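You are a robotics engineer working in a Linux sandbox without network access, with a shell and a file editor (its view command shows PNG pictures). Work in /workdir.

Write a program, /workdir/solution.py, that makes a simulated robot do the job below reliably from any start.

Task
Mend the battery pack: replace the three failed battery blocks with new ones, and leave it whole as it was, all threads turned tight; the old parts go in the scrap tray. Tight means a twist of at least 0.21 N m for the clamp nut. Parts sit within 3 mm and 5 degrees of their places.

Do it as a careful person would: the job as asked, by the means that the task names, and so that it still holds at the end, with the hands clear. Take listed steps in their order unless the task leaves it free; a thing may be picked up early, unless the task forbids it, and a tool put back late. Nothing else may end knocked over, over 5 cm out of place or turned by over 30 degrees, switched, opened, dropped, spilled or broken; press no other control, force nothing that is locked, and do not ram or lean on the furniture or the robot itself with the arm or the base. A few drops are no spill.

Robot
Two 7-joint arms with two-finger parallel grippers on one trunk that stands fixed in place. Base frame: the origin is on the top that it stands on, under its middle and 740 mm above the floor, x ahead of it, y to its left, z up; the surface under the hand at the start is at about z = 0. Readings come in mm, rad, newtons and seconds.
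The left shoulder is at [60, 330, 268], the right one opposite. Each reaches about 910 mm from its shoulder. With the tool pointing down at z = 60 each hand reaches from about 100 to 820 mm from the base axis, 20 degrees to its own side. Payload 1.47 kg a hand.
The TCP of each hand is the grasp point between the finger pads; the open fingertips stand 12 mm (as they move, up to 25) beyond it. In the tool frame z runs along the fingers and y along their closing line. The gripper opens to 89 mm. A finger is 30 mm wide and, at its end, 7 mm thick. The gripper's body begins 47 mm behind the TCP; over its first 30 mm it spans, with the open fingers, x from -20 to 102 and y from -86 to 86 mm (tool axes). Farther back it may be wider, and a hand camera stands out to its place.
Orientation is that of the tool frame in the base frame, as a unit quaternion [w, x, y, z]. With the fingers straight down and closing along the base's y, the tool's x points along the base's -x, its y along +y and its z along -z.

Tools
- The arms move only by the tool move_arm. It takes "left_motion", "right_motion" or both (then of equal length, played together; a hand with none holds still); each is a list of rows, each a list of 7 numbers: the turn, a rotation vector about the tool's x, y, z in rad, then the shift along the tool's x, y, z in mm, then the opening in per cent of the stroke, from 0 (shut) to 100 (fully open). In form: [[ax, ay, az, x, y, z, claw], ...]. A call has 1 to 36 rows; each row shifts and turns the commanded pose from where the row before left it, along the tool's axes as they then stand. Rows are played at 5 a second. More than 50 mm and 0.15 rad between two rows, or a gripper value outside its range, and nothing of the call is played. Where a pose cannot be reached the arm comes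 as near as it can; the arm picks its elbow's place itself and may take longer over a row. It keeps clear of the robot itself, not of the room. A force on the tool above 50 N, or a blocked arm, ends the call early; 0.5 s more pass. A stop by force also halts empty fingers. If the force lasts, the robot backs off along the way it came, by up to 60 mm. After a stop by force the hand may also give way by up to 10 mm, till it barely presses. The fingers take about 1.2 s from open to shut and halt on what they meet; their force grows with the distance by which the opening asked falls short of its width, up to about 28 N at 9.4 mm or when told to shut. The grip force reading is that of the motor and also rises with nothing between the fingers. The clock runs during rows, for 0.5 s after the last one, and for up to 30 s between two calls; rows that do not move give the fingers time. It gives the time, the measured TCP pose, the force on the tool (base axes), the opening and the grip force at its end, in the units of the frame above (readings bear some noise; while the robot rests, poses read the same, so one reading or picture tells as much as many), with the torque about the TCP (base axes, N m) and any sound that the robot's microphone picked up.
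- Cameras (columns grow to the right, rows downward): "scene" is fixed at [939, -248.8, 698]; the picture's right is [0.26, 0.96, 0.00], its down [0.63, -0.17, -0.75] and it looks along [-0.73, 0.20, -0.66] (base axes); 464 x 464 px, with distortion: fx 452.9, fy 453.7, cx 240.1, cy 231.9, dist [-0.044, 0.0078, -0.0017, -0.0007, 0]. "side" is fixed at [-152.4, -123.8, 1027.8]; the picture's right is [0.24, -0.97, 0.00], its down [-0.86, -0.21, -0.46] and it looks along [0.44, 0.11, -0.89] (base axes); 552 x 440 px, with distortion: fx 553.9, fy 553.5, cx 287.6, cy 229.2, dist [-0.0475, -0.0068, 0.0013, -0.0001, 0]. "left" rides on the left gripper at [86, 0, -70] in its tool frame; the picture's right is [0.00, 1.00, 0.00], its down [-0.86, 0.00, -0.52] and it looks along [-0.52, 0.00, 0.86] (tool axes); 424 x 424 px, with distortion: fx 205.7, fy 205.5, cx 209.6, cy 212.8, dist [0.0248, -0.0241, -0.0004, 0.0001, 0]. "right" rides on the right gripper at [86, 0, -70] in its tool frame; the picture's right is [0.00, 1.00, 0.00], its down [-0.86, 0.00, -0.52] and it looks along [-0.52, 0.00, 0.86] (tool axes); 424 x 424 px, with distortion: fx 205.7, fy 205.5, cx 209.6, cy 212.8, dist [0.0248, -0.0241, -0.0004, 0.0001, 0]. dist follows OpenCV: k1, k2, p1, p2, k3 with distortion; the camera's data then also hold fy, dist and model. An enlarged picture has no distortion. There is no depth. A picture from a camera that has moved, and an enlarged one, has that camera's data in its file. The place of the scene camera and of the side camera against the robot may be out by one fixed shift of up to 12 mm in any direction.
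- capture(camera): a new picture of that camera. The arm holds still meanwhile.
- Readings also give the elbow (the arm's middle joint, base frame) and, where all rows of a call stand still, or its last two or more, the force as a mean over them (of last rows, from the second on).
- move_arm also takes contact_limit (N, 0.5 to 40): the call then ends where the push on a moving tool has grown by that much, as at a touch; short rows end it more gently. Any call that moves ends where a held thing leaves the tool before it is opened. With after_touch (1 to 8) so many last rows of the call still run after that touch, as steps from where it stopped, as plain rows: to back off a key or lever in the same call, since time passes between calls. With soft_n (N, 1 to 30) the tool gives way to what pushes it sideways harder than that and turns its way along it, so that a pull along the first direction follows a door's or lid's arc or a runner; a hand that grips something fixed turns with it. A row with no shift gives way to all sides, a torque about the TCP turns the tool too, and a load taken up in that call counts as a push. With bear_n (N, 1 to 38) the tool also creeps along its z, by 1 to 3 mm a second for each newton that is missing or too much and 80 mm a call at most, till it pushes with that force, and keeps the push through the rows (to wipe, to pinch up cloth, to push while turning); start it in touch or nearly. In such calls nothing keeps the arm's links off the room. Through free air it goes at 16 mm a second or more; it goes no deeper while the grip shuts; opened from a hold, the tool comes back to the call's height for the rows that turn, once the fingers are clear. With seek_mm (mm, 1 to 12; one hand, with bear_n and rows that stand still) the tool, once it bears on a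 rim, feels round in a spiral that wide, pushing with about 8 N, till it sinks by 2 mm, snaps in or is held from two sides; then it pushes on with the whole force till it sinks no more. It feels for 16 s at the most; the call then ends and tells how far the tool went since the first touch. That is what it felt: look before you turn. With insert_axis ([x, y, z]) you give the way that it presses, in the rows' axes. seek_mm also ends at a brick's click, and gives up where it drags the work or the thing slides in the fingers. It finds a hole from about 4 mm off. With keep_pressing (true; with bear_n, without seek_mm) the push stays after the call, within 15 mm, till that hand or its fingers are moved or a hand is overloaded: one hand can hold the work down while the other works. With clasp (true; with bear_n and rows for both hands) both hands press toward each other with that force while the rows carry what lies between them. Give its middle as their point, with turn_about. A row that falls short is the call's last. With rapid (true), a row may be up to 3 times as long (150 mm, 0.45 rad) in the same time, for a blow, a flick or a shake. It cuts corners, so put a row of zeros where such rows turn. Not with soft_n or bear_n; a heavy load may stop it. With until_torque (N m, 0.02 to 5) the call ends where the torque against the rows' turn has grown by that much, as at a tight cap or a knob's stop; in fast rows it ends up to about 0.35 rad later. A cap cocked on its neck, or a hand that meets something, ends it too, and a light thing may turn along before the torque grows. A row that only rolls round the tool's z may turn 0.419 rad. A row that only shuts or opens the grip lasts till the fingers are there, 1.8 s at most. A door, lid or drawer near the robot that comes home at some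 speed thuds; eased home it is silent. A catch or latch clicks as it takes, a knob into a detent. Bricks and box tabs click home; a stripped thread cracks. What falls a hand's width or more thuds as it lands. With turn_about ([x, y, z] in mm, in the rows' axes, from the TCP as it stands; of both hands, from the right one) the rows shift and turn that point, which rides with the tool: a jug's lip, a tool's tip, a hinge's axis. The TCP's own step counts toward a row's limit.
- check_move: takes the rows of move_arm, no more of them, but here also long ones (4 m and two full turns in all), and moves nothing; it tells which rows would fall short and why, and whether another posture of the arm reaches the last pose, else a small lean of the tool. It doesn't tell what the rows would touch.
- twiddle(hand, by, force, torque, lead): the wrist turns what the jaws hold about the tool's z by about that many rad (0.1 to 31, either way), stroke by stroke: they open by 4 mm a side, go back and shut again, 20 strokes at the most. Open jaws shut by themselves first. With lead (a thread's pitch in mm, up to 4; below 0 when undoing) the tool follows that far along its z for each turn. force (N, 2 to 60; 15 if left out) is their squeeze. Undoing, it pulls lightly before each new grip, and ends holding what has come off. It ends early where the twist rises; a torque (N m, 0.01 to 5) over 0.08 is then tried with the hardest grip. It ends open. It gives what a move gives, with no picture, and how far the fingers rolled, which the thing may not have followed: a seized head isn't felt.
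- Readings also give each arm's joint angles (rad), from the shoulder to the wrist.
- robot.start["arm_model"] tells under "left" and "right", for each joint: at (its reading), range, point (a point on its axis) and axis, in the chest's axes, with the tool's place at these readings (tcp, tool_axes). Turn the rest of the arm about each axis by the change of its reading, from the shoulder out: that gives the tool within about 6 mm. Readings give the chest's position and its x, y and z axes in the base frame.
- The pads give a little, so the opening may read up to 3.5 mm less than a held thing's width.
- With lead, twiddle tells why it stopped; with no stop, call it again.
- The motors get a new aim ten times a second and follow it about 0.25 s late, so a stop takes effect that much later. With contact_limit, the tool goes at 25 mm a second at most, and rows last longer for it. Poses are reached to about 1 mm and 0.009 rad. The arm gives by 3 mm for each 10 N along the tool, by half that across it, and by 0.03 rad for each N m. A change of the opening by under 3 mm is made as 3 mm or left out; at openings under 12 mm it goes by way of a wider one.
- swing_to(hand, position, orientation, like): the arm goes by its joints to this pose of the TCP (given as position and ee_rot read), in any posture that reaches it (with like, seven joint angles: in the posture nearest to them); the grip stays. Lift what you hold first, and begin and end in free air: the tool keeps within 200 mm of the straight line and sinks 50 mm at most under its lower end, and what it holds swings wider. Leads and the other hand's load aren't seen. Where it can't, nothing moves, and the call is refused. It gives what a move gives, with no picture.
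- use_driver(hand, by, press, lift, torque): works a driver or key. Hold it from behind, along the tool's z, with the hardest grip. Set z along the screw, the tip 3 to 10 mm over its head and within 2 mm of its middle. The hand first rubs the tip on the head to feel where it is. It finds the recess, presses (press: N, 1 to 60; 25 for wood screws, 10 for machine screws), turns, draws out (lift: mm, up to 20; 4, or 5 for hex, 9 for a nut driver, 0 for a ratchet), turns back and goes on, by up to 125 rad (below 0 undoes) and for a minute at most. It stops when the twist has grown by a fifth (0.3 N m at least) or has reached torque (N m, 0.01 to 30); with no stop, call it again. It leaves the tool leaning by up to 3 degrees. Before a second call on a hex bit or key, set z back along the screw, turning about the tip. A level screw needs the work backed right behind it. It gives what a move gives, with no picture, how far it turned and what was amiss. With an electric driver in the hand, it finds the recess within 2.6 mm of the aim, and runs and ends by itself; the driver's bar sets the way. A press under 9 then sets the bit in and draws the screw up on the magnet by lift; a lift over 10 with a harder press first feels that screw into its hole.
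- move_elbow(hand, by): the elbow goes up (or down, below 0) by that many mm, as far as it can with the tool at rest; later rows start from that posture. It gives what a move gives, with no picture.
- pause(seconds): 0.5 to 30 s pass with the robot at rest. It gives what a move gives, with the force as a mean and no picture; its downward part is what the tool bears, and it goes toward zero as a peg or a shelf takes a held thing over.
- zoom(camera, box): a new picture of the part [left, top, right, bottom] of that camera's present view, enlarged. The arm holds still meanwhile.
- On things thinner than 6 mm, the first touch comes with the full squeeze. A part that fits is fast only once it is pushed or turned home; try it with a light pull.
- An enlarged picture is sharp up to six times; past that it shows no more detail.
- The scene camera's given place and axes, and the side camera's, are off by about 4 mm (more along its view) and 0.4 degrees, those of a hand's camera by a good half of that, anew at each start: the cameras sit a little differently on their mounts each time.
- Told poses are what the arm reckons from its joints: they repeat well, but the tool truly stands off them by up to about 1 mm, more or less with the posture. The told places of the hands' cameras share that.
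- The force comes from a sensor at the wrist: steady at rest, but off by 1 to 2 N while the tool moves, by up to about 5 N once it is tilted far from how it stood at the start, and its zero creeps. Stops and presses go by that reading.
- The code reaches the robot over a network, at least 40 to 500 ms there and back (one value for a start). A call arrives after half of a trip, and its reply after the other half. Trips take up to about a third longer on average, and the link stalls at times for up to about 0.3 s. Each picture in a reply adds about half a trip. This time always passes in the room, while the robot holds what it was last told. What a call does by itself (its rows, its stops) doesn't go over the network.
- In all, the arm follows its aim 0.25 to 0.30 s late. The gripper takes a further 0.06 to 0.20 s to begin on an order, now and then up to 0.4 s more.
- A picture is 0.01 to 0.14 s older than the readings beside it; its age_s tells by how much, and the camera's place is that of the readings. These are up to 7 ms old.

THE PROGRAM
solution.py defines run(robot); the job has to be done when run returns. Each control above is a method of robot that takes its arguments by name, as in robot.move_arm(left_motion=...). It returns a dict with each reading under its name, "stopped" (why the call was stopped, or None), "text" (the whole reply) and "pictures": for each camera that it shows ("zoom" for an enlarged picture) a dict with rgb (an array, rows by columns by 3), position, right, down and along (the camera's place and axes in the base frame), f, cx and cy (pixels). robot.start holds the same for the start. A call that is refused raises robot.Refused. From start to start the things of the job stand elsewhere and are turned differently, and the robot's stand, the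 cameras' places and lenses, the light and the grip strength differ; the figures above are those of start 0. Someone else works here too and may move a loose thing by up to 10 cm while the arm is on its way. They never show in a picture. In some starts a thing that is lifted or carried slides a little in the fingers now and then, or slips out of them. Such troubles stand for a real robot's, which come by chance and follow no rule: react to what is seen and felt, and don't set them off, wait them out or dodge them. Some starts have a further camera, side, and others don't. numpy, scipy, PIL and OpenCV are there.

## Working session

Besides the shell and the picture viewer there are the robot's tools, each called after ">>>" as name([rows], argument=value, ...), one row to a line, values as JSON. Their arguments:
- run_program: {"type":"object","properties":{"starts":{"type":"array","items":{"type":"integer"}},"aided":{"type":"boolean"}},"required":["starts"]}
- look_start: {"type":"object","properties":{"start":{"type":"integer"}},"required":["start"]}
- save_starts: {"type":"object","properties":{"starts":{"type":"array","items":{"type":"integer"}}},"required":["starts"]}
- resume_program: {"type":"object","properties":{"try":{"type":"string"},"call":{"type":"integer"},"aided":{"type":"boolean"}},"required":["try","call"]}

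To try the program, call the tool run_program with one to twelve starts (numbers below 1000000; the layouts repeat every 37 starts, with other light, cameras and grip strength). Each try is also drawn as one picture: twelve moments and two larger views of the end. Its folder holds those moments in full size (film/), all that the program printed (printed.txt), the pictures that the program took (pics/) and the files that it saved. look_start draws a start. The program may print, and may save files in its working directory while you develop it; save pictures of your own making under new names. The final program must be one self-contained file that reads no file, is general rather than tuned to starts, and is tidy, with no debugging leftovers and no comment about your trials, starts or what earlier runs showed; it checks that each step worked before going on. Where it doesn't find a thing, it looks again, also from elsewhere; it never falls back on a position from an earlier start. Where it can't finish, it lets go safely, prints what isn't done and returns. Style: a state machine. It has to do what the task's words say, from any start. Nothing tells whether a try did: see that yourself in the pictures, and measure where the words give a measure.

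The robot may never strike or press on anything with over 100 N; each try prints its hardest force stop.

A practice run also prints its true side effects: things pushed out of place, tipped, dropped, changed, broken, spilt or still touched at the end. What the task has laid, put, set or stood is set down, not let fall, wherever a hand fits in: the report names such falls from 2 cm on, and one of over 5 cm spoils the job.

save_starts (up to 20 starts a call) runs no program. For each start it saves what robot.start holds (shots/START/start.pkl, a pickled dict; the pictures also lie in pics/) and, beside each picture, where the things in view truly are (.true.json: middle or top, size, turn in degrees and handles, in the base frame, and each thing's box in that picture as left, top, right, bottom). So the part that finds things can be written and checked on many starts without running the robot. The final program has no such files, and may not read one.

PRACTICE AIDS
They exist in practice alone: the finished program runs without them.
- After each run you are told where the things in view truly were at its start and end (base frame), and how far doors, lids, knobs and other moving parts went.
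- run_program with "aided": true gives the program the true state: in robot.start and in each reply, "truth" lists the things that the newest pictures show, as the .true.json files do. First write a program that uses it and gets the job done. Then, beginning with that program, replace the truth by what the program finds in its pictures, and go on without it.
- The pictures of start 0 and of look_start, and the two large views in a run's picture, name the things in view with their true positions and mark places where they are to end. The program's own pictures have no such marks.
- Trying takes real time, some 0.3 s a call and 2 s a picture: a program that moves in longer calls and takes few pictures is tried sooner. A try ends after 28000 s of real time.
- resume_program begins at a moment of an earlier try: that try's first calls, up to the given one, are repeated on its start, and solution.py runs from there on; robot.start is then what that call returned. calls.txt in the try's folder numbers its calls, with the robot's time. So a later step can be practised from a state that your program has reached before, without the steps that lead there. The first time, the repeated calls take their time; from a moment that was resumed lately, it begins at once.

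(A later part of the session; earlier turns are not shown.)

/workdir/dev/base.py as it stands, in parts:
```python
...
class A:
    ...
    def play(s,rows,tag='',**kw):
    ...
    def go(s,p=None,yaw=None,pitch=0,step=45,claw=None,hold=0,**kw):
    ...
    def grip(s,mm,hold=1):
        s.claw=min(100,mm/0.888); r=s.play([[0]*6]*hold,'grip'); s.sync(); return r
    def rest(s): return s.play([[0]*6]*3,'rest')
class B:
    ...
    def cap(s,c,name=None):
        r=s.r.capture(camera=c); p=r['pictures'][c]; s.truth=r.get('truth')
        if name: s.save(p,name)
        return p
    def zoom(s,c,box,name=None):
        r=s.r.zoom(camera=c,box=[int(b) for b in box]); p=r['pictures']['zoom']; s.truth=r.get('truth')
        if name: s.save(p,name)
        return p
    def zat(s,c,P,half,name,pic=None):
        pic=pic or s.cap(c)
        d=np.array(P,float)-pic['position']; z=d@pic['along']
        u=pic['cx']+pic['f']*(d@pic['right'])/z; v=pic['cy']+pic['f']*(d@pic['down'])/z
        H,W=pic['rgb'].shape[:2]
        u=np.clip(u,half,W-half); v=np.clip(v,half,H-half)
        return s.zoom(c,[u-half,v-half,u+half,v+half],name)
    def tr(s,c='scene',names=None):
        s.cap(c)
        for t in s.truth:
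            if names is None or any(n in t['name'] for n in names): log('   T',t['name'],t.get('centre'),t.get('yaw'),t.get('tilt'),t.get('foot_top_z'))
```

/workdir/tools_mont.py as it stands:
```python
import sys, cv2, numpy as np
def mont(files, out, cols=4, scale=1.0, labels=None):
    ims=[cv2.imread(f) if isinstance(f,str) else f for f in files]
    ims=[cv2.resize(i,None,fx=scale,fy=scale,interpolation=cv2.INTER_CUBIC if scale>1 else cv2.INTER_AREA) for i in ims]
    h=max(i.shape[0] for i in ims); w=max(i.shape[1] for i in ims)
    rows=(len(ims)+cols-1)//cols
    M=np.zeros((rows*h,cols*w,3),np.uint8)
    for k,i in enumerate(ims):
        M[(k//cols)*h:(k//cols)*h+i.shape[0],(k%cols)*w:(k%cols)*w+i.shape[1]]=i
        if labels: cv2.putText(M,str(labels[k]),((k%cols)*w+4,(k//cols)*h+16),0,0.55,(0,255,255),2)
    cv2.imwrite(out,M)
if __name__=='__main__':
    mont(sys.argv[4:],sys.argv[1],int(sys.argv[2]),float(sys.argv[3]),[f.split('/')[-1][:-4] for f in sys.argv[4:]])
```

```bash
cd /workdir; ls runs; grep -v -E "stroke[0-5]| ret " runs/005*/log.txt | cut -c1-250 | sed 's/dr\[[^]]*\]//'
```

```text
002_start0
003_start0
004_start0
004_start1
004_start10
005_start1
97.7 l go p[200.2 201.  179.4] yaw-0.1 dp[0.2 1.  0.1]  F[0.5, -0.4, -1.5] T[0.05, 0.1, 0.0] w28.1 g27.5 
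98.9 l go p[199.6 200.7  49.7] yaw-0.1 dp[-0.4  0.7  0.7]  F[-0.3, 0.3, -1.1] T[-0.04, -0.03, -0.01] w28.1 g26.8 
101.2 l touch{'contact_limit': 3} p[200.1 200.6  44.4] yaw-0.1 dp[ 0.1  0.6 10.4]  F[-0.1, 0.1, 0.1] T[0.04, 0.01, 0.01] w28.1 g27.2 ["stopped in row 6 (left hand): the force on the tool changed by as much as was asked; the comma
102.4 l grip p[200.1 200.6  44.3] yaw-0.1 dp[ 0.   0.  -0.1]  F[0.03, -0.06, -0.18] T[0.03, 0.03, 0.01] w44.8 g0.1 
103.6 l go p[199.3 200.2 174.3] yaw-0.1 dp[-0.8 -0.4 -0. ]  F[0.5, -0.2, -0.4] T[0.03, 0.07, 0.0] w44.8 g0.0 
105.0 l go p[354.8 181.2 149.6] yaw0.3 dp[-0.2  1.2 -0.4]  F[0.6, 0.3, -0.5] T[-0.03, 0.09, 0.01] w44.8 g0.1 
106.9 l go p[248.6 299.7 300.6] yaw0.5 dp[-1.4 -0.3  0.6]  F[0.3, -0.5, -0.5] T[0.09, 0.06, 0.01] w44.8 g0.0 
114.1 r go p[364.6 -99.7 168.4] yaw90.2 dp[-0.4  0.3 -1.6]  F[-0.3, 0.3, 0.2] T[-0.04, -0.04, 0.0] w37.6 g0.1 
116.1 r go p[ 363.8 -100.5  115.5] yaw90.2 dp[-1.2 -0.5 -1.5]  F[0.1, -0.2, 0.1] T[0.03, 0.0, 0.01] w37.6 g0.3 
117.5 r grip p[ 364.8 -100.6  115.4] yaw90.1 dp[-0.2 -0.6 -1.6]  F[2.26, 0.31, -0.03] T[0.0, -0.03, 0.01] w28.1 g27.7 
125.3 r grip p[ 364.7 -100.1  116.1] yaw89.9 dp[1.5 0.1 0.1]  F[2.33, 0.15, -0.15] T[0.01, -0.03, 0.01] w28.1 g27.5 
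134.0 r grip p[ 364.6 -100.5  117.3] yaw89.8 dp[1.1 0.  0.1]  F[1.96, 0.2, -0.06] T[-0.05, 0.0, 0.01] w28.1 g28.2 
141.7 r grip p[ 364.7 -101.   119.3] yaw89.8 dp[ 0.9 -0.2  0.6]  F[1.77, 0.38, 0.0] T[-0.06, -0.02, -0.01] w28.1 g27.8 
149.6 r grip p[ 364.7 -100.3  119.8] yaw89.8 dp[ 1.1 -0.3  0.3]  F[1.82, -0.14, 0.05] T[-0.03, 0.0, -0.02] w28.1 g27.8 
157.2 r grip p[ 364.8 -100.1  121.3] yaw89.8 dp[ 1.5 -0.2  0.4]  F[1.62, 0.2, -0.05] T[0.0, -0.08, -0.02] w28.1 g28.2 
165.5 r grip p[ 364.6 -100.8  122. ] yaw90.0 dp[ 1.  -0.4 -0.7]  F[1.6, -0.4, 0.09] T[0.0, -0.03, 0.02] w28.1 g28.0 
168.5 r stroke6 p[ 364.  -100.1  123.3] yaw0.2 dp[-0.6   0.7   0.36]  F[2.3, 2.3, -0.1] T[-0.02, 0.02, -0.02] w28.1 g28.0 
169.9 r pull p[ 364.  -100.1  123.3] yaw0.2 dp[-0.59  0.7  -2.64]  F[3.87, 2.99, -6.43] T[0.02, -0.04, -0.01] w28.1 g28.0 
170.7 r back p[ 364.  -100.1  123.3] yaw-0.0 dp[-0.6   0.7   0.36]  F[1.4, 1.2, -2.2] T[-0.01, -0.04, 0.03] w28.1 g27.9 
175.5 r grip p[ 364.6 -100.7  123.7] yaw89.9 dp[1.  0.3 0.4]  F[1.7, -0.41, 0.21] T[-0.03, -0.04, 0.01] w28.1 g28.0 
178.6 r stroke7 p[ 363.6 -100.2  124.5] yaw0.2 dp[-1.    0.5  -0.14]  F[-0.2, 0.0, 0.2] T[0.02, -0.03, 0.0] w28.1 g28.0 
180.0 r pull p[ 363.5 -100.4  127.5] yaw0.1 dp[-1.09  0.3  -0.14]  F[0.22, 0.07, -0.77] T[-0.02, 0.02, -0.01] w28.1 g27.4 
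OFF 7
181.0 r go p[ 363.5 -100.3  177.6] yaw-0.0 dp[-1.09  0.4  -0.04]  F[0.2, 0.5, -0.7] T[-0.08, 0.02, -0.01] w28.1 g28.1 
182.6 r go p[ 169.6 -170.1  177.8] yaw0.1 dp[-0.4  -0.1   0.16]  F[0.4, 0.1, -0.4] T[-0.02, 0.06, -0.01] w28.1 g28.4 
185.1 r go p[ 168.6 -169.8   49.6] yaw0.1 dp[-1.4  0.2  0.6]  F[0.3, 0.1, -0.3] T[-0.02, 0.05, 0.0] w28.1 g27.7 
187.2 r touch{'contact_limit': 3} p[ 169.2 -170.3   41.3] yaw0.1 dp[-0.8 -0.3  7.3]  F[0.2, -0.2, 0.3] T[-0.01, 0.01, 0.0] w28.1 g27.7 ["stopped in row 8 (right hand): the force on the tool changed by as much as was asked; the co
188.4 r grip p[ 169.2 -170.3   41.2] yaw0.1 dp[ 0.   0.  -0.1]  F[-0.04, 0.09, 0.27] T[-0.03, 0.0, 0.0] w44.8 g0.1 
189.6 r go p[ 169.3 -169.8  171.1] yaw0.1 dp[ 0.1  0.5 -0.1]  F[0.6, 0.4, 0.1] T[-0.05, 0.09, 0.0] w44.8 g0.1 
192.5 r go p[365.2  40.7 169.3] yaw-90.2 dp[ 0.2  0.7 -0.7]  F[0.5, 0.3, 0.2] T[-0.04, 0.06, 0.0] w26.8 g0.1 
193.5 r go p[364.4  40.3 101.5] yaw-89.8 dp[-0.6  0.3 -1.5]  F[-0.5, 0.4, -0.1] T[-0.05, -0.08, 0.0] w26.8 g0.1 
195.0 r grip p[364.6  40.  101.5] yaw-89.8 dp[-0.4  0.  -1.5]  F[-0.12, 0.38, 0.06] T[0.03, -0.01, -0.01] w12.1 g28.4 
196.9 r lift p[364.9  40.5 107.9] yaw-89.8 dp[0.3  0.48 0.4 ]  F[0.15, 0.2, -0.9] T[-0.02, 0.01, -0.01] w12.1 g28.1 
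197.9 r go p[365.8  40.2 190.4] yaw-89.8 dp[0.8 0.2 0.4]  F[-0.1, 0.0, -1.4] T[0.01, -0.01, 0.0] w12.1 g27.7 
   T clamp bar [366.0, 40.0, 166.0] -90.0 0 [154.0, 178.0]
   T red bus bar [403.0, 40.0, 84.0] -90.0 0 [72.0, 96.0]
   T black bus bar [327.0, 40.0, 84.0] -90.0 0 [72.0, 96.0]
   T battery cradle [365.0, 40.0, 43.0] -90.0 0 [0.0, 86.0]
200.0 r go p[140.3  20.9 190.2] yaw-90.0 dp[0.3 0.9 0.2]  F[0.4, 0.3, -0.8] T[-0.03, 0.07, 0.0] w12.1 g27.2 
201.4 r go p[140.3  20.8  44.1] yaw-89.8 dp[0.3 0.8 1.1]  F[0.1, 0.7, -1.4] T[-0.1, 0.01, 0.0] w12.1 g27.7 
203.3 r touch{'contact_limit': 3} p[140.4  20.6  37. ] yaw-89.8 dp[0.4 0.6 9. ]  F[0.1, 0.1, -1.1] T[-0.02, 0.03, -0.01] w12.1 g28.2 ["stopped in row 7 (right hand): the force on the tool changed by as much as was asked; the comm
204.6 r grip p[140.3  20.7  37. ] yaw-89.8 dp[-0.1  0.1  0. ]  F[0.09, 0.05, -0.25] T[0.01, 0.04, -0.01] w30.4 g0.0 
206.0 r go p[140.4  20.7 166.3] yaw-89.9 dp[ 0.1  0.  -0.7]  F[-0.1, 0.3, 0.7] T[-0.05, 0.01, -0.01] w30.4 g0.2 
207.8 r go p[403.6  39.7 170. ] yaw-90.3 dp[ 0.6 -0.3  0. ]  F[0.7, 0.5, -0.2] T[-0.05, 0.1, -0.01] w26.5 g0.0 
208.8 r go p[402.5  40.  107.4] yaw-90.2 dp[-0.5  0.   0.4]  F[0.2, 0.3, 0.0] T[-0.04, 0.05, 0.0] w26.5 g0.2 
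210.3 r grip p[402.9  39.6 106.7] yaw-90.3 dp[-0.1 -0.4 -0.3]  F[-0.13, 0.03, 0.32] T[-0.01, 0.07, 0.04] w16.0 g27.7 
211.8 r pull p[402.9  39.6 106.7] yaw-90.2 dp[ 0.  0. -2.]  F[1.03, 1.99, -4.88] T[-0.03, 0.04, 0.06] w16.0 g27.9 
213.3 r pull p[402.6  39.5 110.4] yaw-90.3 dp[-0.29 -0.09 -0.3 ]  F[-0.05, 0.12, -0.72] T[-0.06, 0.04, 0.01] w16.0 g28.0 ['heard: pop']
214.7 r pull p[402.6  39.4 112.9] yaw-90.3 dp[-0.29 -0.19  0.2 ]  F[-0.08, 0.19, -0.93] T[0.02, 0.0, 0.01] w16.0 g28.3 
216.1 r pull p[402.6  39.5 114.6] yaw-90.3 dp[-0.29 -0.09 -0.1 ]  F[-0.11, 0.18, -0.81] T[-0.03, -0.04, -0.01] w16.0 g27.4 
217.5 r pull p[402.6  39.5 117. ] yaw-90.3 dp[-0.29 -0.09  0.3 ]  F[0.15, 0.05, -0.87] T[-0.03, 0.02, -0.01] w16.0 g28.0 
218.9 r pull p[402.8  39.4 118.2] yaw-90.3 dp[-0.08 -0.18 -0.5 ]  F[0.11, 0.25, -1.05] T[-0.04, 0.0, -0.01] w16.0 g28.0 
   T clamp bar [140.0, 21.0, 12.0] -90.0 0 [0.0, 24.0]
   T red bus bar [403.0, 40.0, 96.0] -90.0 0 [84.0, 108.0]
   T black bus bar [327.0, 40.0, 84.0] -90.0 0 [72.0, 96.0]
   T battery cradle [365.0, 40.0, 43.0] -90.0 0 [0.0, 86.0]
```

```bash
cd /workdir; python3 -c "
from tools_mont import *
d='runs/005_start1/'
n=['nut_in_hand','stud','clamp_open','clamp_grip','clamp_up','red_grip']
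mont([cv2.imread(d+f'{i}.png')[::-1,::-1].copy() for i in n],'tmp/m.png',3,1.4,n)
"; tail -3 runs/005_start1/calls.txt; head -3 runs/005_start1/calls.txt
```

```text
109 217.5 s move_arm
110 218.9 s move_arm
111 219.0 s capture
1 2.8 s move_arm
2 4.6 s move_arm
3 5.6 s move_arm
```

View /workdir/tmp/m.png

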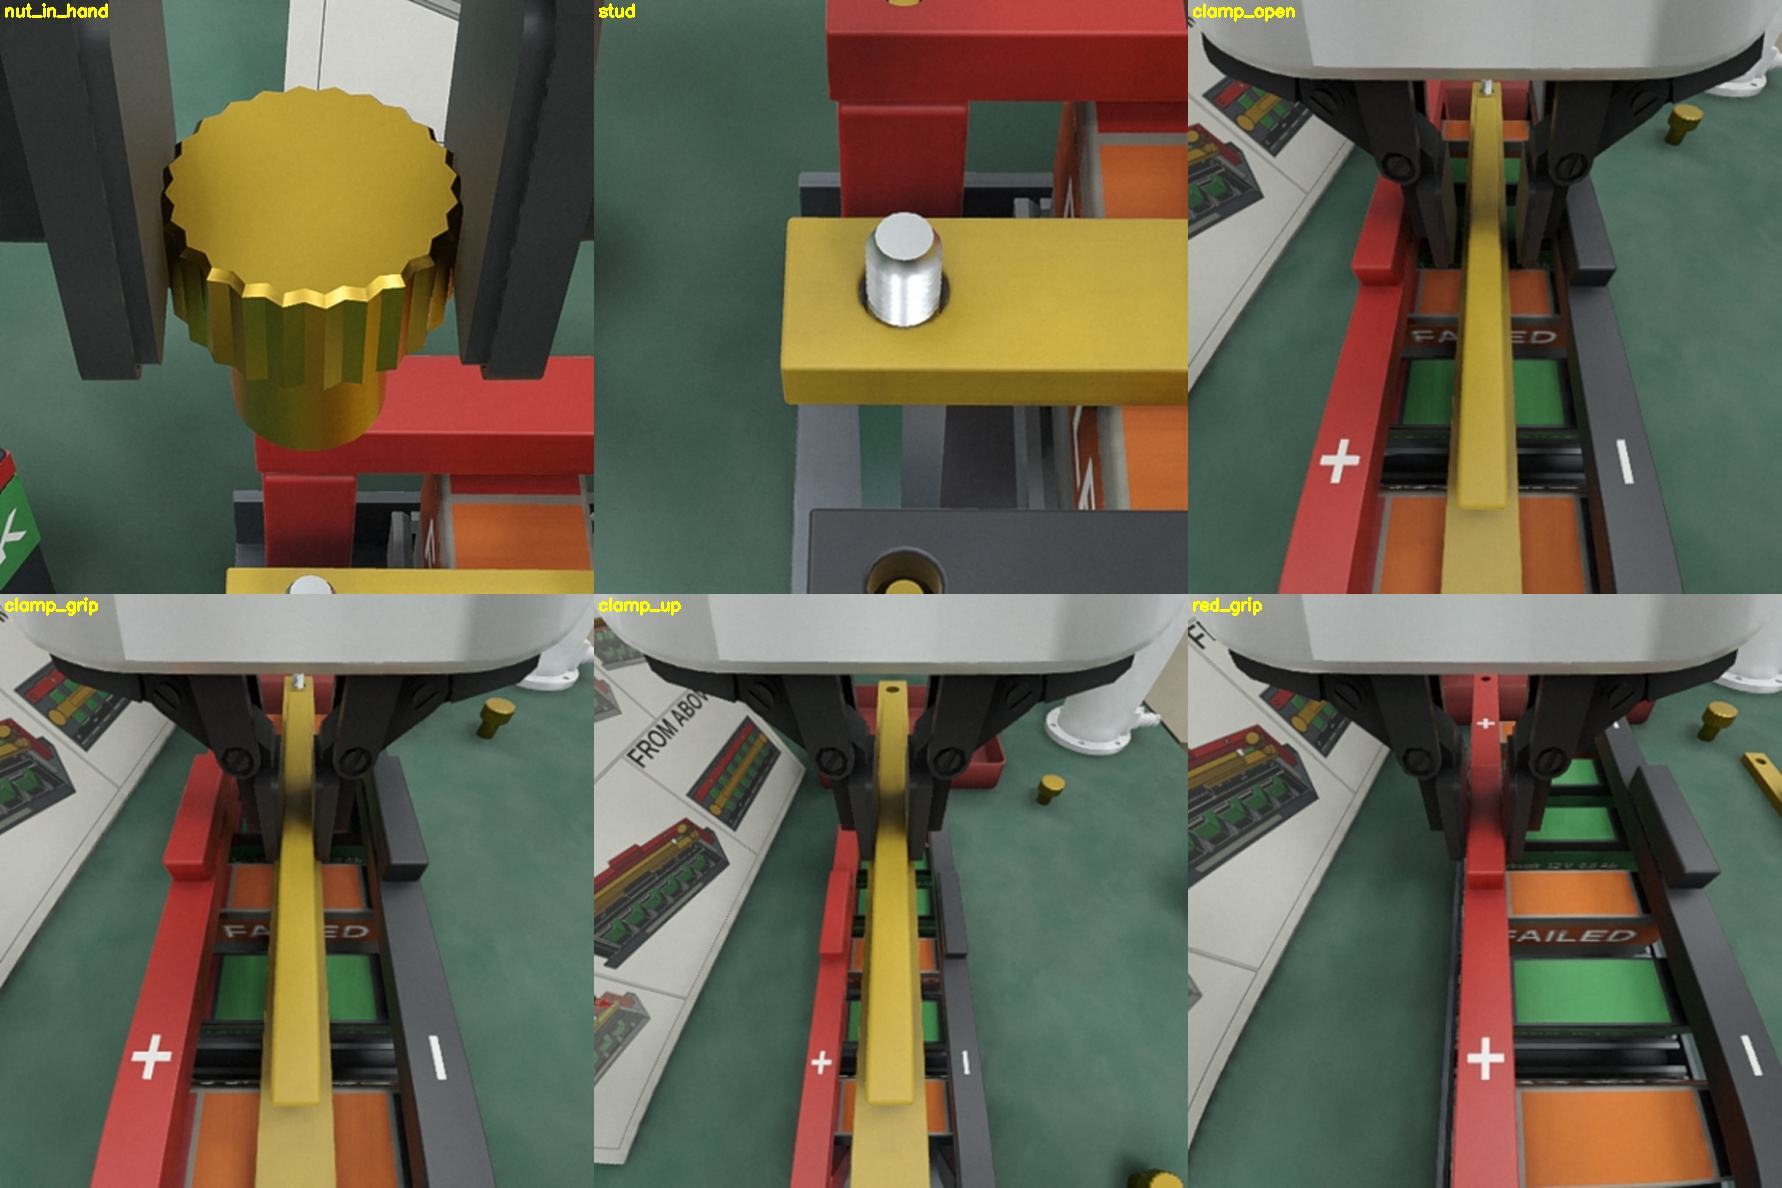

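```bash
cd /workdir; cat > dev/e5.py <<'EOF'
def setdown(a,xy,z,op,up=130):
    a.go([xy[0],xy[1],a.p[2]]); a.go([xy[0],xy[1],z+8])
    a.play([[0,0,0,0,0,1.5]]*10,'touch',contact_limit=3)
    a.grip(op); a.go(a.p+[0,0,up])
def run(robot):
    b=B(robot); L,R=b.L,b.R
    x,y=365,40
    R.go([x+38,y,170]); 
    L.go([x,y+260,120],270); b.cap('left','under0'); b.zat('left',[x+38,y+140,110],60,'under1')
    L.go([250,300,300],180)
    setdown(R,[190,20],35,30)
    R.go([x-38,y,170],-90,claw=30)
    R.go([x-38,y,107]); R.grip(0); b.cap('right','black_grip')
    R.play([[0,0,0,0,0,-2]]*6+[[0]*6]*2,'pull')
    R.go([x-38,y,170])
    setdown(R,[240,20],35,30)
    R.go([x-20,y-105,170],0,claw=42)
    b.cap('right','pack0'); b.zat('right',[x,y-125,72],70,'pack1')
    R.go([x,y-105,170]); R.go([x,y-105,70]); b.cap('right','blk_open'); R.grip(0); b.cap('right','blk_grip')
    R.play([[0,0,0,0,0,-2]]*4+[[0]*6]*3,'pull')
    R.go([x,y-105,170]); R.rest(); b.cap('right','blk_up')
    setdown(R,[345,-340],68,42)
    R.go([x+70,y-105,150],0)
    b.cap('right','pock0'); b.zat('right',[x,y-115,20],80,'pock1')
    R.go([x,y-130,170],-270); b.cap('right','pock2'); b.zat('right',[x,y-115,30],80,'pock3')
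    R.go([230,0,230],0,pitch=25); b.cap('right','table0')
    R.go([x,y-180,170],0,claw=0); R.go([x,y-180,45]); 
    R.play([[0,0,0,0,1.5,0]]*30,'pushy',contact_limit=15)
    R.play([[0,0,0,0,-10,0]],'back')
    b.tr('right')
    R.go([x,y-180,170])
EOF
cat dev/base.py dev/e5.py > solution.py
```

```text
(no output)
```

>>> resume_program(try="005_start1", call=111, aided=true)

```text
start 1: the program ran to its end; ended at 299 s after 56 calls; force stops 2, the hardest at 50 N; side effects: none; picture: runs/006_start1/film.png
truly, at the start (base frame, mm): battery block middle [419.0, 282.0, 33.0], turned 151.0 degrees; battery block middle [365.0, 103.0, 39.0], turned -90.0 degrees; battery block middle [275.0, 282.0, 33.0], turned 175.0 degrees; battery block middle [365.0, 19.0, 39.0], turned -90.0 degrees; battery block middle [365.0, -23.0, 39.0], turned -90.0 degrees; battery block middle [326.0, 476.0, 33.0], turned 0.0 degrees; clamp bar middle [365.0, 40.0, 80.0], turned -90.0 degrees; red bus bar middle [403.0, 40.0, 84.0], turned -90.0 degrees; black bus bar middle [327.0, 40.0, 84.0], turned -90.0 degrees; clamp nut middle [365.0, 180.0, 91.0], turned -90.0 degrees; clamp nut middle [365.0, -100.0, 91.0], turned -90.0 degrees; failed battery block middle [365.0, 145.0, 39.0], turned -90.0 degrees; failed battery block middle [365.0, 61.0, 39.0], turned -90.0 degrees; failed battery block middle [365.0, -65.0, 39.0], turned -90.0 degrees; scrap tray top [345.0, -290.0, 4.0], turned -90.0 degrees; battery cradle middle [365.0, 40.0, 43.0], turned -90.0 degrees
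truly, at the end (base frame, mm): battery block middle [419.0, 282.0, 33.0], turned 151.0 degrees; battery block middle [365.0, 103.0, 39.0], turned -90.0 degrees; battery block middle [275.0, 282.0, 33.0], turned 175.0 degrees; battery block middle [365.0, 19.0, 39.0], turned -90.0 degrees; battery block middle [365.0, -23.0, 39.0], turned -90.0 degrees; battery block middle [326.0, 476.0, 33.0], turned 0.0 degrees; clamp bar middle [141.0, 22.0, 12.0], turned -90.0 degrees; red bus bar middle [190.0, 21.0, 12.0], turned -90.0 degrees; black bus bar middle [240.0, 22.0, 12.0], turned -90.0 degrees; clamp nut middle [200.0, 201.0, 15.0], turned 5.0 degrees; clamp nut middle [170.0, -170.0, 15.0], turned -89.0 degrees; failed battery block middle [365.0, 145.0, 39.0], turned -90.0 degrees; failed battery block middle [365.0, 61.0, 39.0], turned -90.0 degrees; failed battery block middle [365.0, -65.0, 39.0], turned -90.0 degrees; scrap tray top [345.0, -290.0, 4.0], turned -90.0 degrees; scrap tray middle [345.0, -290.0, 20.0], turned -90.0 degrees
```

```bash
cd /workdir; ls runs; grep -v -E " go " runs/006*/log.txt | cut -c1-200 | sed 's/dr\[[^]]*\]//'; python3 -c "
from tools_mont import *
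d='runs/006_start1/'
n=['under0','under1','black_grip','pack0','pack1','blk_open','blk_up','pock0','pock1','pock2','pock3','table0']
mont([cv2.imread(d+f'{i}.png')[::-1,::-1].copy() for i in n],'tmp/m.png',4,1.2,n)
"
```

```text
002_start0
003_start0
004_start0
004_start1
004_start10
005_start1
006_start1
237.1 r touch{'contact_limit': 3} p[190.   20.2  31.9] yaw-90.2 dp[0.  0.2 3.9]  F[0.3, -0.1, 0.0] T[0.04, 0.03, -0.01] w16.0 g28.1 ["stopped in row 10 (right hand): the force on 
238.3 r grip p[189.9  20.2  31.8] yaw-90.1 dp[-0.1  0.  -0.1]  F[0.3, 0.23, 0.43] T[-0.04, 0.03, -0.01] w30.4 g0.0 
243.2 r grip p[326.7  39.1 106.7] yaw-90.2 dp[-0.3 -0.9 -0.3]  F[-0.18, 0.1, 0.17] T[-0.06, 0.04, 0.0] w16.0 g27.8 
245.5 r pull p[327.3  39.1 118.6] yaw-90.2 dp[ 0.58  0.02 -0.1 ]  F[0.34, 0.25, -1.23] T[-0.03, 0.08, -0.01] w16.0 g28.3 ['heard: pop']
250.9 r touch{'contact_limit': 3} p[240.3  20.4  34.8] yaw-90.2 dp[0.3 0.4 6.8]  F[0.4, 0.1, -0.2] T[0.09, 0.06, -0.01] w16.0 g27.9 ["stopped in row 8 (right hand): the force on t
252.1 r grip p[240.3  20.5  34.8] yaw-90.2 dp[0.  0.1 0. ]  F[0.13, 0.19, -0.15] T[-0.07, 0.0, -0.01] w30.4 g0.1 
260.2 r grip p[365.3 -64.4 102.5] yaw-0.1 dp[0. 0. 0.]  F[0.23, 0.25, 0.25] T[-0.05, 0.06, 0.0] w0.0 g22.9 ['stops so far: 1, the hardest at 50 N']
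262.3 r pull p[365.  -64.5 110. ] yaw-0.1 dp[-0.3  -0.16 -0.5 ]  F[0.17, 0.43, -0.01] T[-0.05, 0.07, 0.0] w0.0 g22.8 ['stops so far: 1, the hardest at 50 N']
264.7 r rest p[365.3 -65.3 169.5] yaw-0.1 dp[ 0.3 -0.3 -0.5]  F[0.44, 0.38, 0.04] T[-0.05, 0.08, 0.0] w0.0 g22.2 ['stops so far: 1, the hardest at 50 N']
270.8 r touch{'contact_limit': 3} p[ 345.4 -340.    60.5] yaw-0.1 dp[ 0.4  0.  -0.5]  F[0.2, 0.1, 0.4] T[-0.02, 0.03, 0.0] w0.0 g22.8 ['stops so far: 1, the hardest at 50 N']
272.2 r grip p[ 345.4 -340.    60.4] yaw-0.1 dp[ 0.4  0.  -0.6]  F[0.22, 0.04, 0.19] T[-0.01, 0.03, 0.0] w41.9 g0.0 ['stops so far: 1, the hardest at 50 N']
297.1 r pushy{'contact_limit': 15} p[ 366.1 -131.    55.1] yaw-0.2 dp[  0.43 -35.3    1.29]  F[0.6, -2.8, 4.0] T[0.17, 0.06, 0.01] w0.0 g0.1 ['stops so far: 2, the hardest at 50 N
297.9 r back p[ 365.4 -140.4   53.6] yaw-0.3 dp[-0.66  0.6  -1.44]  F[0.5, 0.8, 2.1] T[0.01, 0.04, -0.03] w0.0 g0.6 ['stops so far: 2, the hardest at 50 N']
   T battery block [419.0, 282.0, 33.0] 151.0 0 [0.0, 66.0]
   T battery block [365.0, 103.0, 39.0] -90.0 0 [6.0, 72.0]
   T battery block [275.0, 282.0, 33.0] 175.0 0 [0.0, 66.0]
   T battery block [365.0, 19.0, 39.0] -90.0 0 [6.0, 72.0]
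   T battery block [365.0, -23.0, 39.0] -90.0 0 [6.0, 72.0]
   T battery block [326.0, 476.0, 33.0] 0.0 0 [0.0, 66.0]
   T clamp bar [141.0, 22.0, 12.0] -90.0 0 [0.0, 24.0]
   T red bus bar [190.0, 21.0, 12.0] -90.0 0 [0.0, 24.0]
   T black bus bar [240.0, 22.0, 12.0] -90.0 0 [0.0, 24.0]
   T clamp nut [200.0, 201.0, 15.0] 5.0 0 [0.0, 30.0]
   T clamp nut [170.0, -170.0, 15.0] -89.0 0 [0.0, 30.0]
   T failed battery block [365.0, 145.0, 39.0] -90.0 0 [6.0, 72.0]
   T failed battery block [365.0, 61.0, 39.0] -90.0 0 [6.0, 72.0]
   T failed battery block [365.0, -65.0, 39.0] -90.0 0 [6.0, 72.0]
   T scrap tray None -90.0 None None
   T scrap tray [345.0, -290.0, 20.0] -90.0 0 [0.0, 40.0]
```

View /workdir/tmp/m.png

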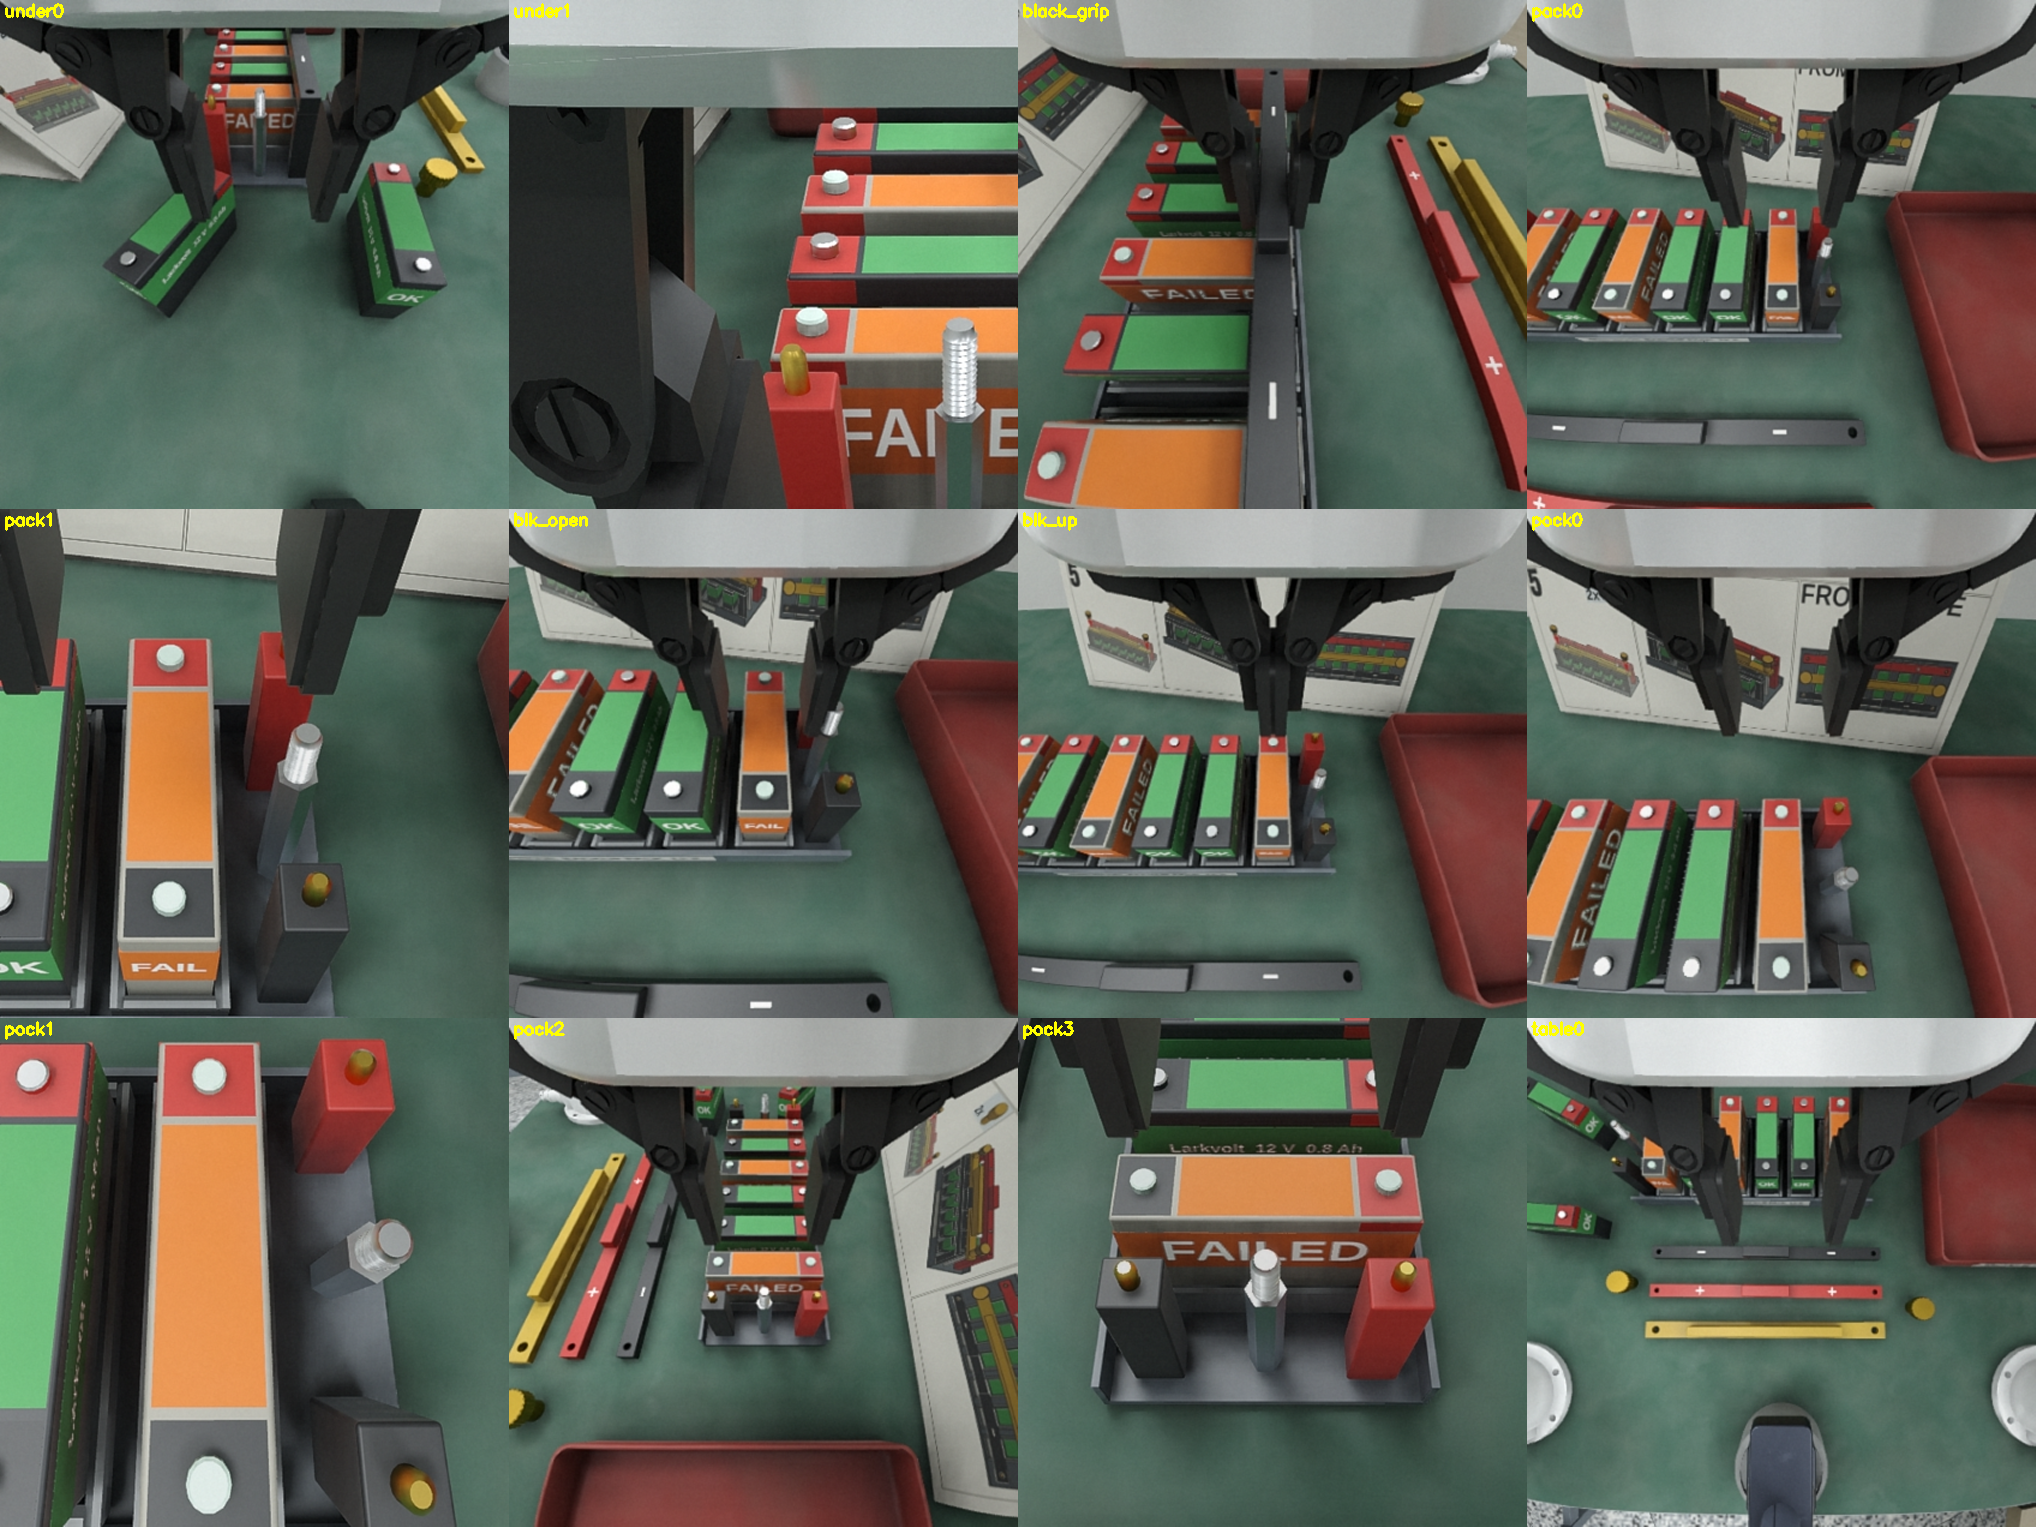

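```bash
cd /workdir; grep -E "stopped|^25[5-9]|^29" runs/006*/log.txt | grep -v touch | cut -c1-600 | sed 's/dr\[[^]]*\]//'; python3 -c "
from tools_mont import *
d='runs/006_start1/'
n=['blk_open','blk_grip']
mont([cv2.imread(d+f'{i}.png')[::-1,::-1][20:260,90:330].copy() for i in n],'tmp/m.png',2,3.5,n)
"
```

```text
256.1 r go p[344.9 -65.4 170.7] yaw0.1 dp[-0.1 -0.4  0.7]  F[0.4, 0.2, -0.2] T[-0.04, 0.07, -0.01] w37.3 g0.1 
257.3 r go p[365.3 -64.6 170.6] yaw-0.0 dp[0.3 0.4 0.6]  F[0.2, 0.1, -0.1] T[-0.03, 0.03, 0.0] w37.3 g0.1 
258.7 r go p[365.3 -64.4 102.5] yaw-0.1 dp[ 0.3  0.6 32.5]  F[0.1, -0.2, 1.2] T[-0.06, 0.08, -0.01] w37.6 g1.1 ['stops so far: 1, the hardest at 50 N', 'stopped in row 3 (right hand): the force on the tool passed its limit at 50 N (the readings are from after the stop); the commanded pose is now the measured one']
291.1 r go p[230.   -0.2 228.7] yaw0.4 dp[ 0.  -0.2 -1.3]  F[-0.2, 0.5, -0.2] T[-0.08, -0.01, 0.02] w41.9 g0.1 ['stops so far: 1, the hardest at 50 N']
292.8 r go p[ 365.  -140.9  168.3] yaw0.1 dp[-0.  -0.9 -1.7]  F[0.2, -0.1, 0.1] T[-0.01, 0.03, 0.0] w0.0 g21.9 ['stops so far: 1, the hardest at 50 N']
294.3 r go p[ 365.4 -140.7   53.9] yaw-0.3 dp[ 0.4 -0.7  8.9]  F[0.2, 0.5, 0.9] T[-0.05, 0.02, 0.0] w5.2 g1.4 ['stops so far: 2, the hardest at 50 N', 'stopped in row 3 (right hand): the force on the tool passed its limit at 50 N (the readings are from after the stop); the commanded pose is now the measured one']
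297.1 r pushy{'contact_limit': 15} p[ 366.1 -131.    55.1] yaw-0.2 dp[  0.43 -35.3    1.29]  F[0.6, -2.8, 4.0] T[0.17, 0.06, 0.01] w0.0 g0.1 ['stops so far: 2, the hardest at 50 N', "stopped in row 11 (right hand): the force on the tool changed by as much as was asked; the commanded pose now lies on the row's line, as far along as the tool got"]
297.9 r back p[ 365.4 -140.4   53.6] yaw-0.3 dp[-0.66  0.6  -1.44]  F[0.5, 0.8, 2.1] T[0.01, 0.04, -0.03] w0.0 g0.6 ['stops so far: 2, the hardest at 50 N']
299.2 r go p[ 363.9 -137.7  168.7] yaw0.1 dp[-1.1  2.3 -1.3]  F[0.2, 0.3, 0.1] T[-0.06, 0.05, -0.01] w0.0 g0.1 ['stops so far: 2, the hardest at 50 N']
```

View /workdir/tmp/m.png

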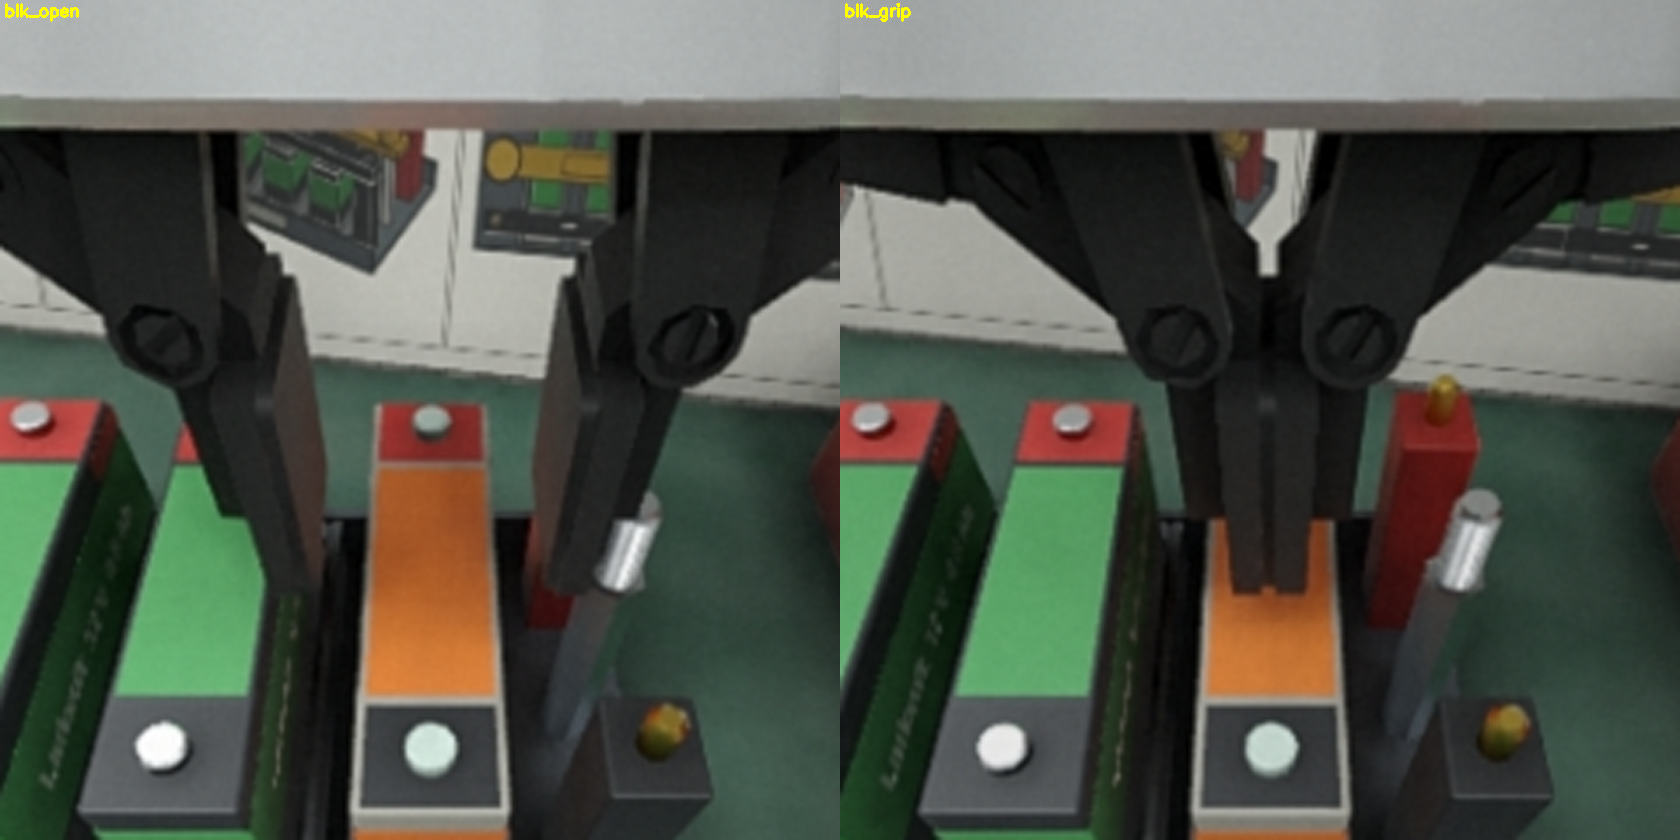

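```bash
cd /workdir; cat > dev/e6.py <<'EOF'
def setdown(a,xy,z,op,up=130):
    a.go([xy[0],xy[1],a.p[2]]); a.go([xy[0],xy[1],z+8])
    a.play([[0,0,0,0,0,1.5]]*10,'touch',contact_limit=3)
    a.grip(op); a.go(a.p+[0,0,up])
def run(robot):
    b=B(robot); L,R=b.L,b.R
    x,y=365,40
    R.grip(28.3); R.go([x,y-105,170],0); R.go([x,y-105,115])
    b.zoom('right',[150,150,270,370],'fing28')
    R.play([[0,0,0,0,0,3]]*16,'down',contact_limit=6)
    b.zoom('right',[110,130,310,330],'blk_open')
    R.grip(0); b.zoom('right',[110,130,310,330],'blk_grip')
    R.play([[0,0,0,0,0,-2]]*4+[[0]*6]*3,'pull')
    R.go([x,y-105,170]); R.rest(); b.cap('right','blk_up')
    setdown(R,[345,-340],65,42)
    R.go([x+70,y-105,150],0)
    b.zat('right',[x,y-115,20],80,'pock1')
    R.go([x,y-130,170],-270); b.zat('right',[x,y-115,30],80,'pock3')
    R.go([x,y-20,150],-270); b.zat('right',[x,y-115,30],80,'pock4')
    R.go([190,y-120,130],-270,claw=100); b.zat('right',[190,y-160,10],80,'bars0'); b.zat('right',[190,y-60,10],80,'bars1')
    R.go([230,y-140,130],-180,pitch=0); b.zat('right',[190,y-160,10],80,'bars2')
    R.go([260,y-140,130],0,pitch=0); b.zat('right',[190,y-160,10],80,'bars3')
    R.go([260,y-20,130],0,pitch=0); b.zat('right',[190,y-20,10],80,'bars4')
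    R.go([150,-170,130],0,pitch=0); b.zat('right',[170,-170,15],40,'nut0')
    L.go([250,250,200],0); R.go([250,-60,200],-270); b.zat('right',[250,250,200],60,'finger_side')
EOF
cat dev/base.py dev/e6.py > solution.py
```

```text
(no output)
```

>>> resume_program(try="006_start1", call=167, aided=true)

```text
start 1: the program ran to its end; ended at 359 s after 47 calls; force stops 2, the hardest at 50 N; side effects: none; picture: runs/007_start1/film.png
truly, at the start (base frame, mm): battery block middle [419.0, 282.0, 33.0], turned 151.0 degrees; battery block middle [365.0, 103.0, 39.0], turned -90.0 degrees; battery block middle [275.0, 282.0, 33.0], turned 175.0 degrees; battery block middle [365.0, 19.0, 39.0], turned -90.0 degrees; battery block middle [365.0, -23.0, 39.0], turned -90.0 degrees; battery block middle [326.0, 476.0, 33.0], turned 0.0 degrees; clamp bar middle [365.0, 40.0, 80.0], turned -90.0 degrees; red bus bar middle [403.0, 40.0, 84.0], turned -90.0 degrees; black bus bar middle [327.0, 40.0, 84.0], turned -90.0 degrees; clamp nut middle [365.0, 180.0, 91.0], turned -90.0 degrees; clamp nut middle [365.0, -100.0, 91.0], turned -90.0 degrees; failed battery block middle [365.0, 145.0, 39.0], turned -90.0 degrees; failed battery block middle [365.0, 61.0, 39.0], turned -90.0 degrees; failed battery block middle [365.0, -65.0, 39.0], turned -90.0 degrees; scrap tray top [345.0, -290.0, 4.0], turned -90.0 degrees; battery cradle middle [365.0, 40.0, 43.0], turned -90.0 degrees
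truly, at the end (base frame, mm): battery block middle [419.0, 282.0, 33.0], turned 151.0 degrees; battery block middle [365.0, 103.0, 39.0], turned -90.0 degrees; battery block middle [275.0, 282.0, 33.0], turned 175.0 degrees; battery block middle [365.0, 19.0, 39.0], turned -90.0 degrees; battery block middle [365.0, -23.0, 39.0], turned -90.0 degrees; battery block middle [326.0, 476.0, 33.0], turned 0.0 degrees; clamp bar middle [141.0, 22.0, 12.0], turned -90.0 degrees; red bus bar middle [190.0, 21.0, 12.0], turned -90.0 degrees; black bus bar middle [240.0, 22.0, 12.0], turned -90.0 degrees; clamp nut middle [200.0, 201.0, 15.0], turned 5.0 degrees; clamp nut middle [170.0, -170.0, 15.0], turned -89.0 degrees; failed battery block middle [365.0, 145.0, 39.0], turned -90.0 degrees; failed battery block middle [365.0, 61.0, 39.0], turned -90.0 degrees; failed battery block middle [345.0, -339.0, 37.0], turned -90.0 degrees; scrap tray top [345.0, -290.0, 4.0], turned -90.0 degrees; battery cradle middle [365.0, 40.0, 43.0], turned -90.0 degrees
```

```bash
cd /workdir; ls runs; grep -v -E " go " runs/007*/log.txt | cut -c1-160 | sed 's/dr\[[^]]*\]//'; grep -c stopped runs/007*/log.txt; python3 -c "
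from tools_mont import *
d='runs/007_start1/'
n=['fing28','blk_open','blk_grip','blk_up','pock1','pock3','pock4','bars0','bars2','bars3','bars4','nut0']
mont([cv2.imread(d+f'{i}.png')[::-1,::-1].copy() for i in n],'tmp/m.png',4,1.2,n)
"
```

```text
002_start0
003_start0
004_start0
004_start1
004_start10
005_start1
006_start1
007_start1
300.7 r grip p[ 364.3 -137.9  167.8] yaw0.1 dp[ 0.2  0.  -0.9]  F[0.34, -0.04, -0.03] T[-0.01, 0.07, -0.01] w28.1 g0.0 ['stops so far: 2, t
306.6 r down{'contact_limit': 6} p[365.7 -64.1  67.5] yaw-0.3 dp[0.7 0.9 0.5]  F[0.2, 0.1, 0.1] T[-0.03, 0.03, -0.01] w28.1 g0.0 ['stops so far: 
307.9 r grip p[365.7 -64.4  67.6] yaw-0.2 dp[0.7 0.6 0.6]  F[0.37, -0.56, 0.48] T[-0.05, 0.07, 0.06] w25.2 g27.6 ['stops so far: 2, the hardest a
310.1 r pull p[365.7 -64.4  75.5] yaw-0.3 dp[ 0.03  0.06 -0.1 ]  F[0.19, -0.28, -3.39] T[0.0, 0.04, -0.02] w24.8 g28.1 ['stops so far: 2, t
312.5 r rest p[365.  -64.7 169.7] yaw-0.3 dp[ 0.   0.3 -0.3]  F[0.19, 0.1, -3.36] T[-0.02, 0.09, -0.01] w24.8 g28.0 ['stops so far: 2, the har
318.8 r touch{'contact_limit': 3} p[ 345.6 -338.8   66.2] yaw-0.3 dp[0.6 1.2 8.2]  F[0.2, 0.2, -3.0] T[-0.03, 0.04, 0.01] w24.8 g27.8 ['stops 
320.0 r grip p[ 345.7 -338.9   66.1] yaw-0.3 dp[ 0.1 -0.1 -0.1]  F[0.24, 0.14, -0.52] T[-0.06, 0.02, 0.01] w41.6 g0.0 ['stops so far: 2, the hardest
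1
```

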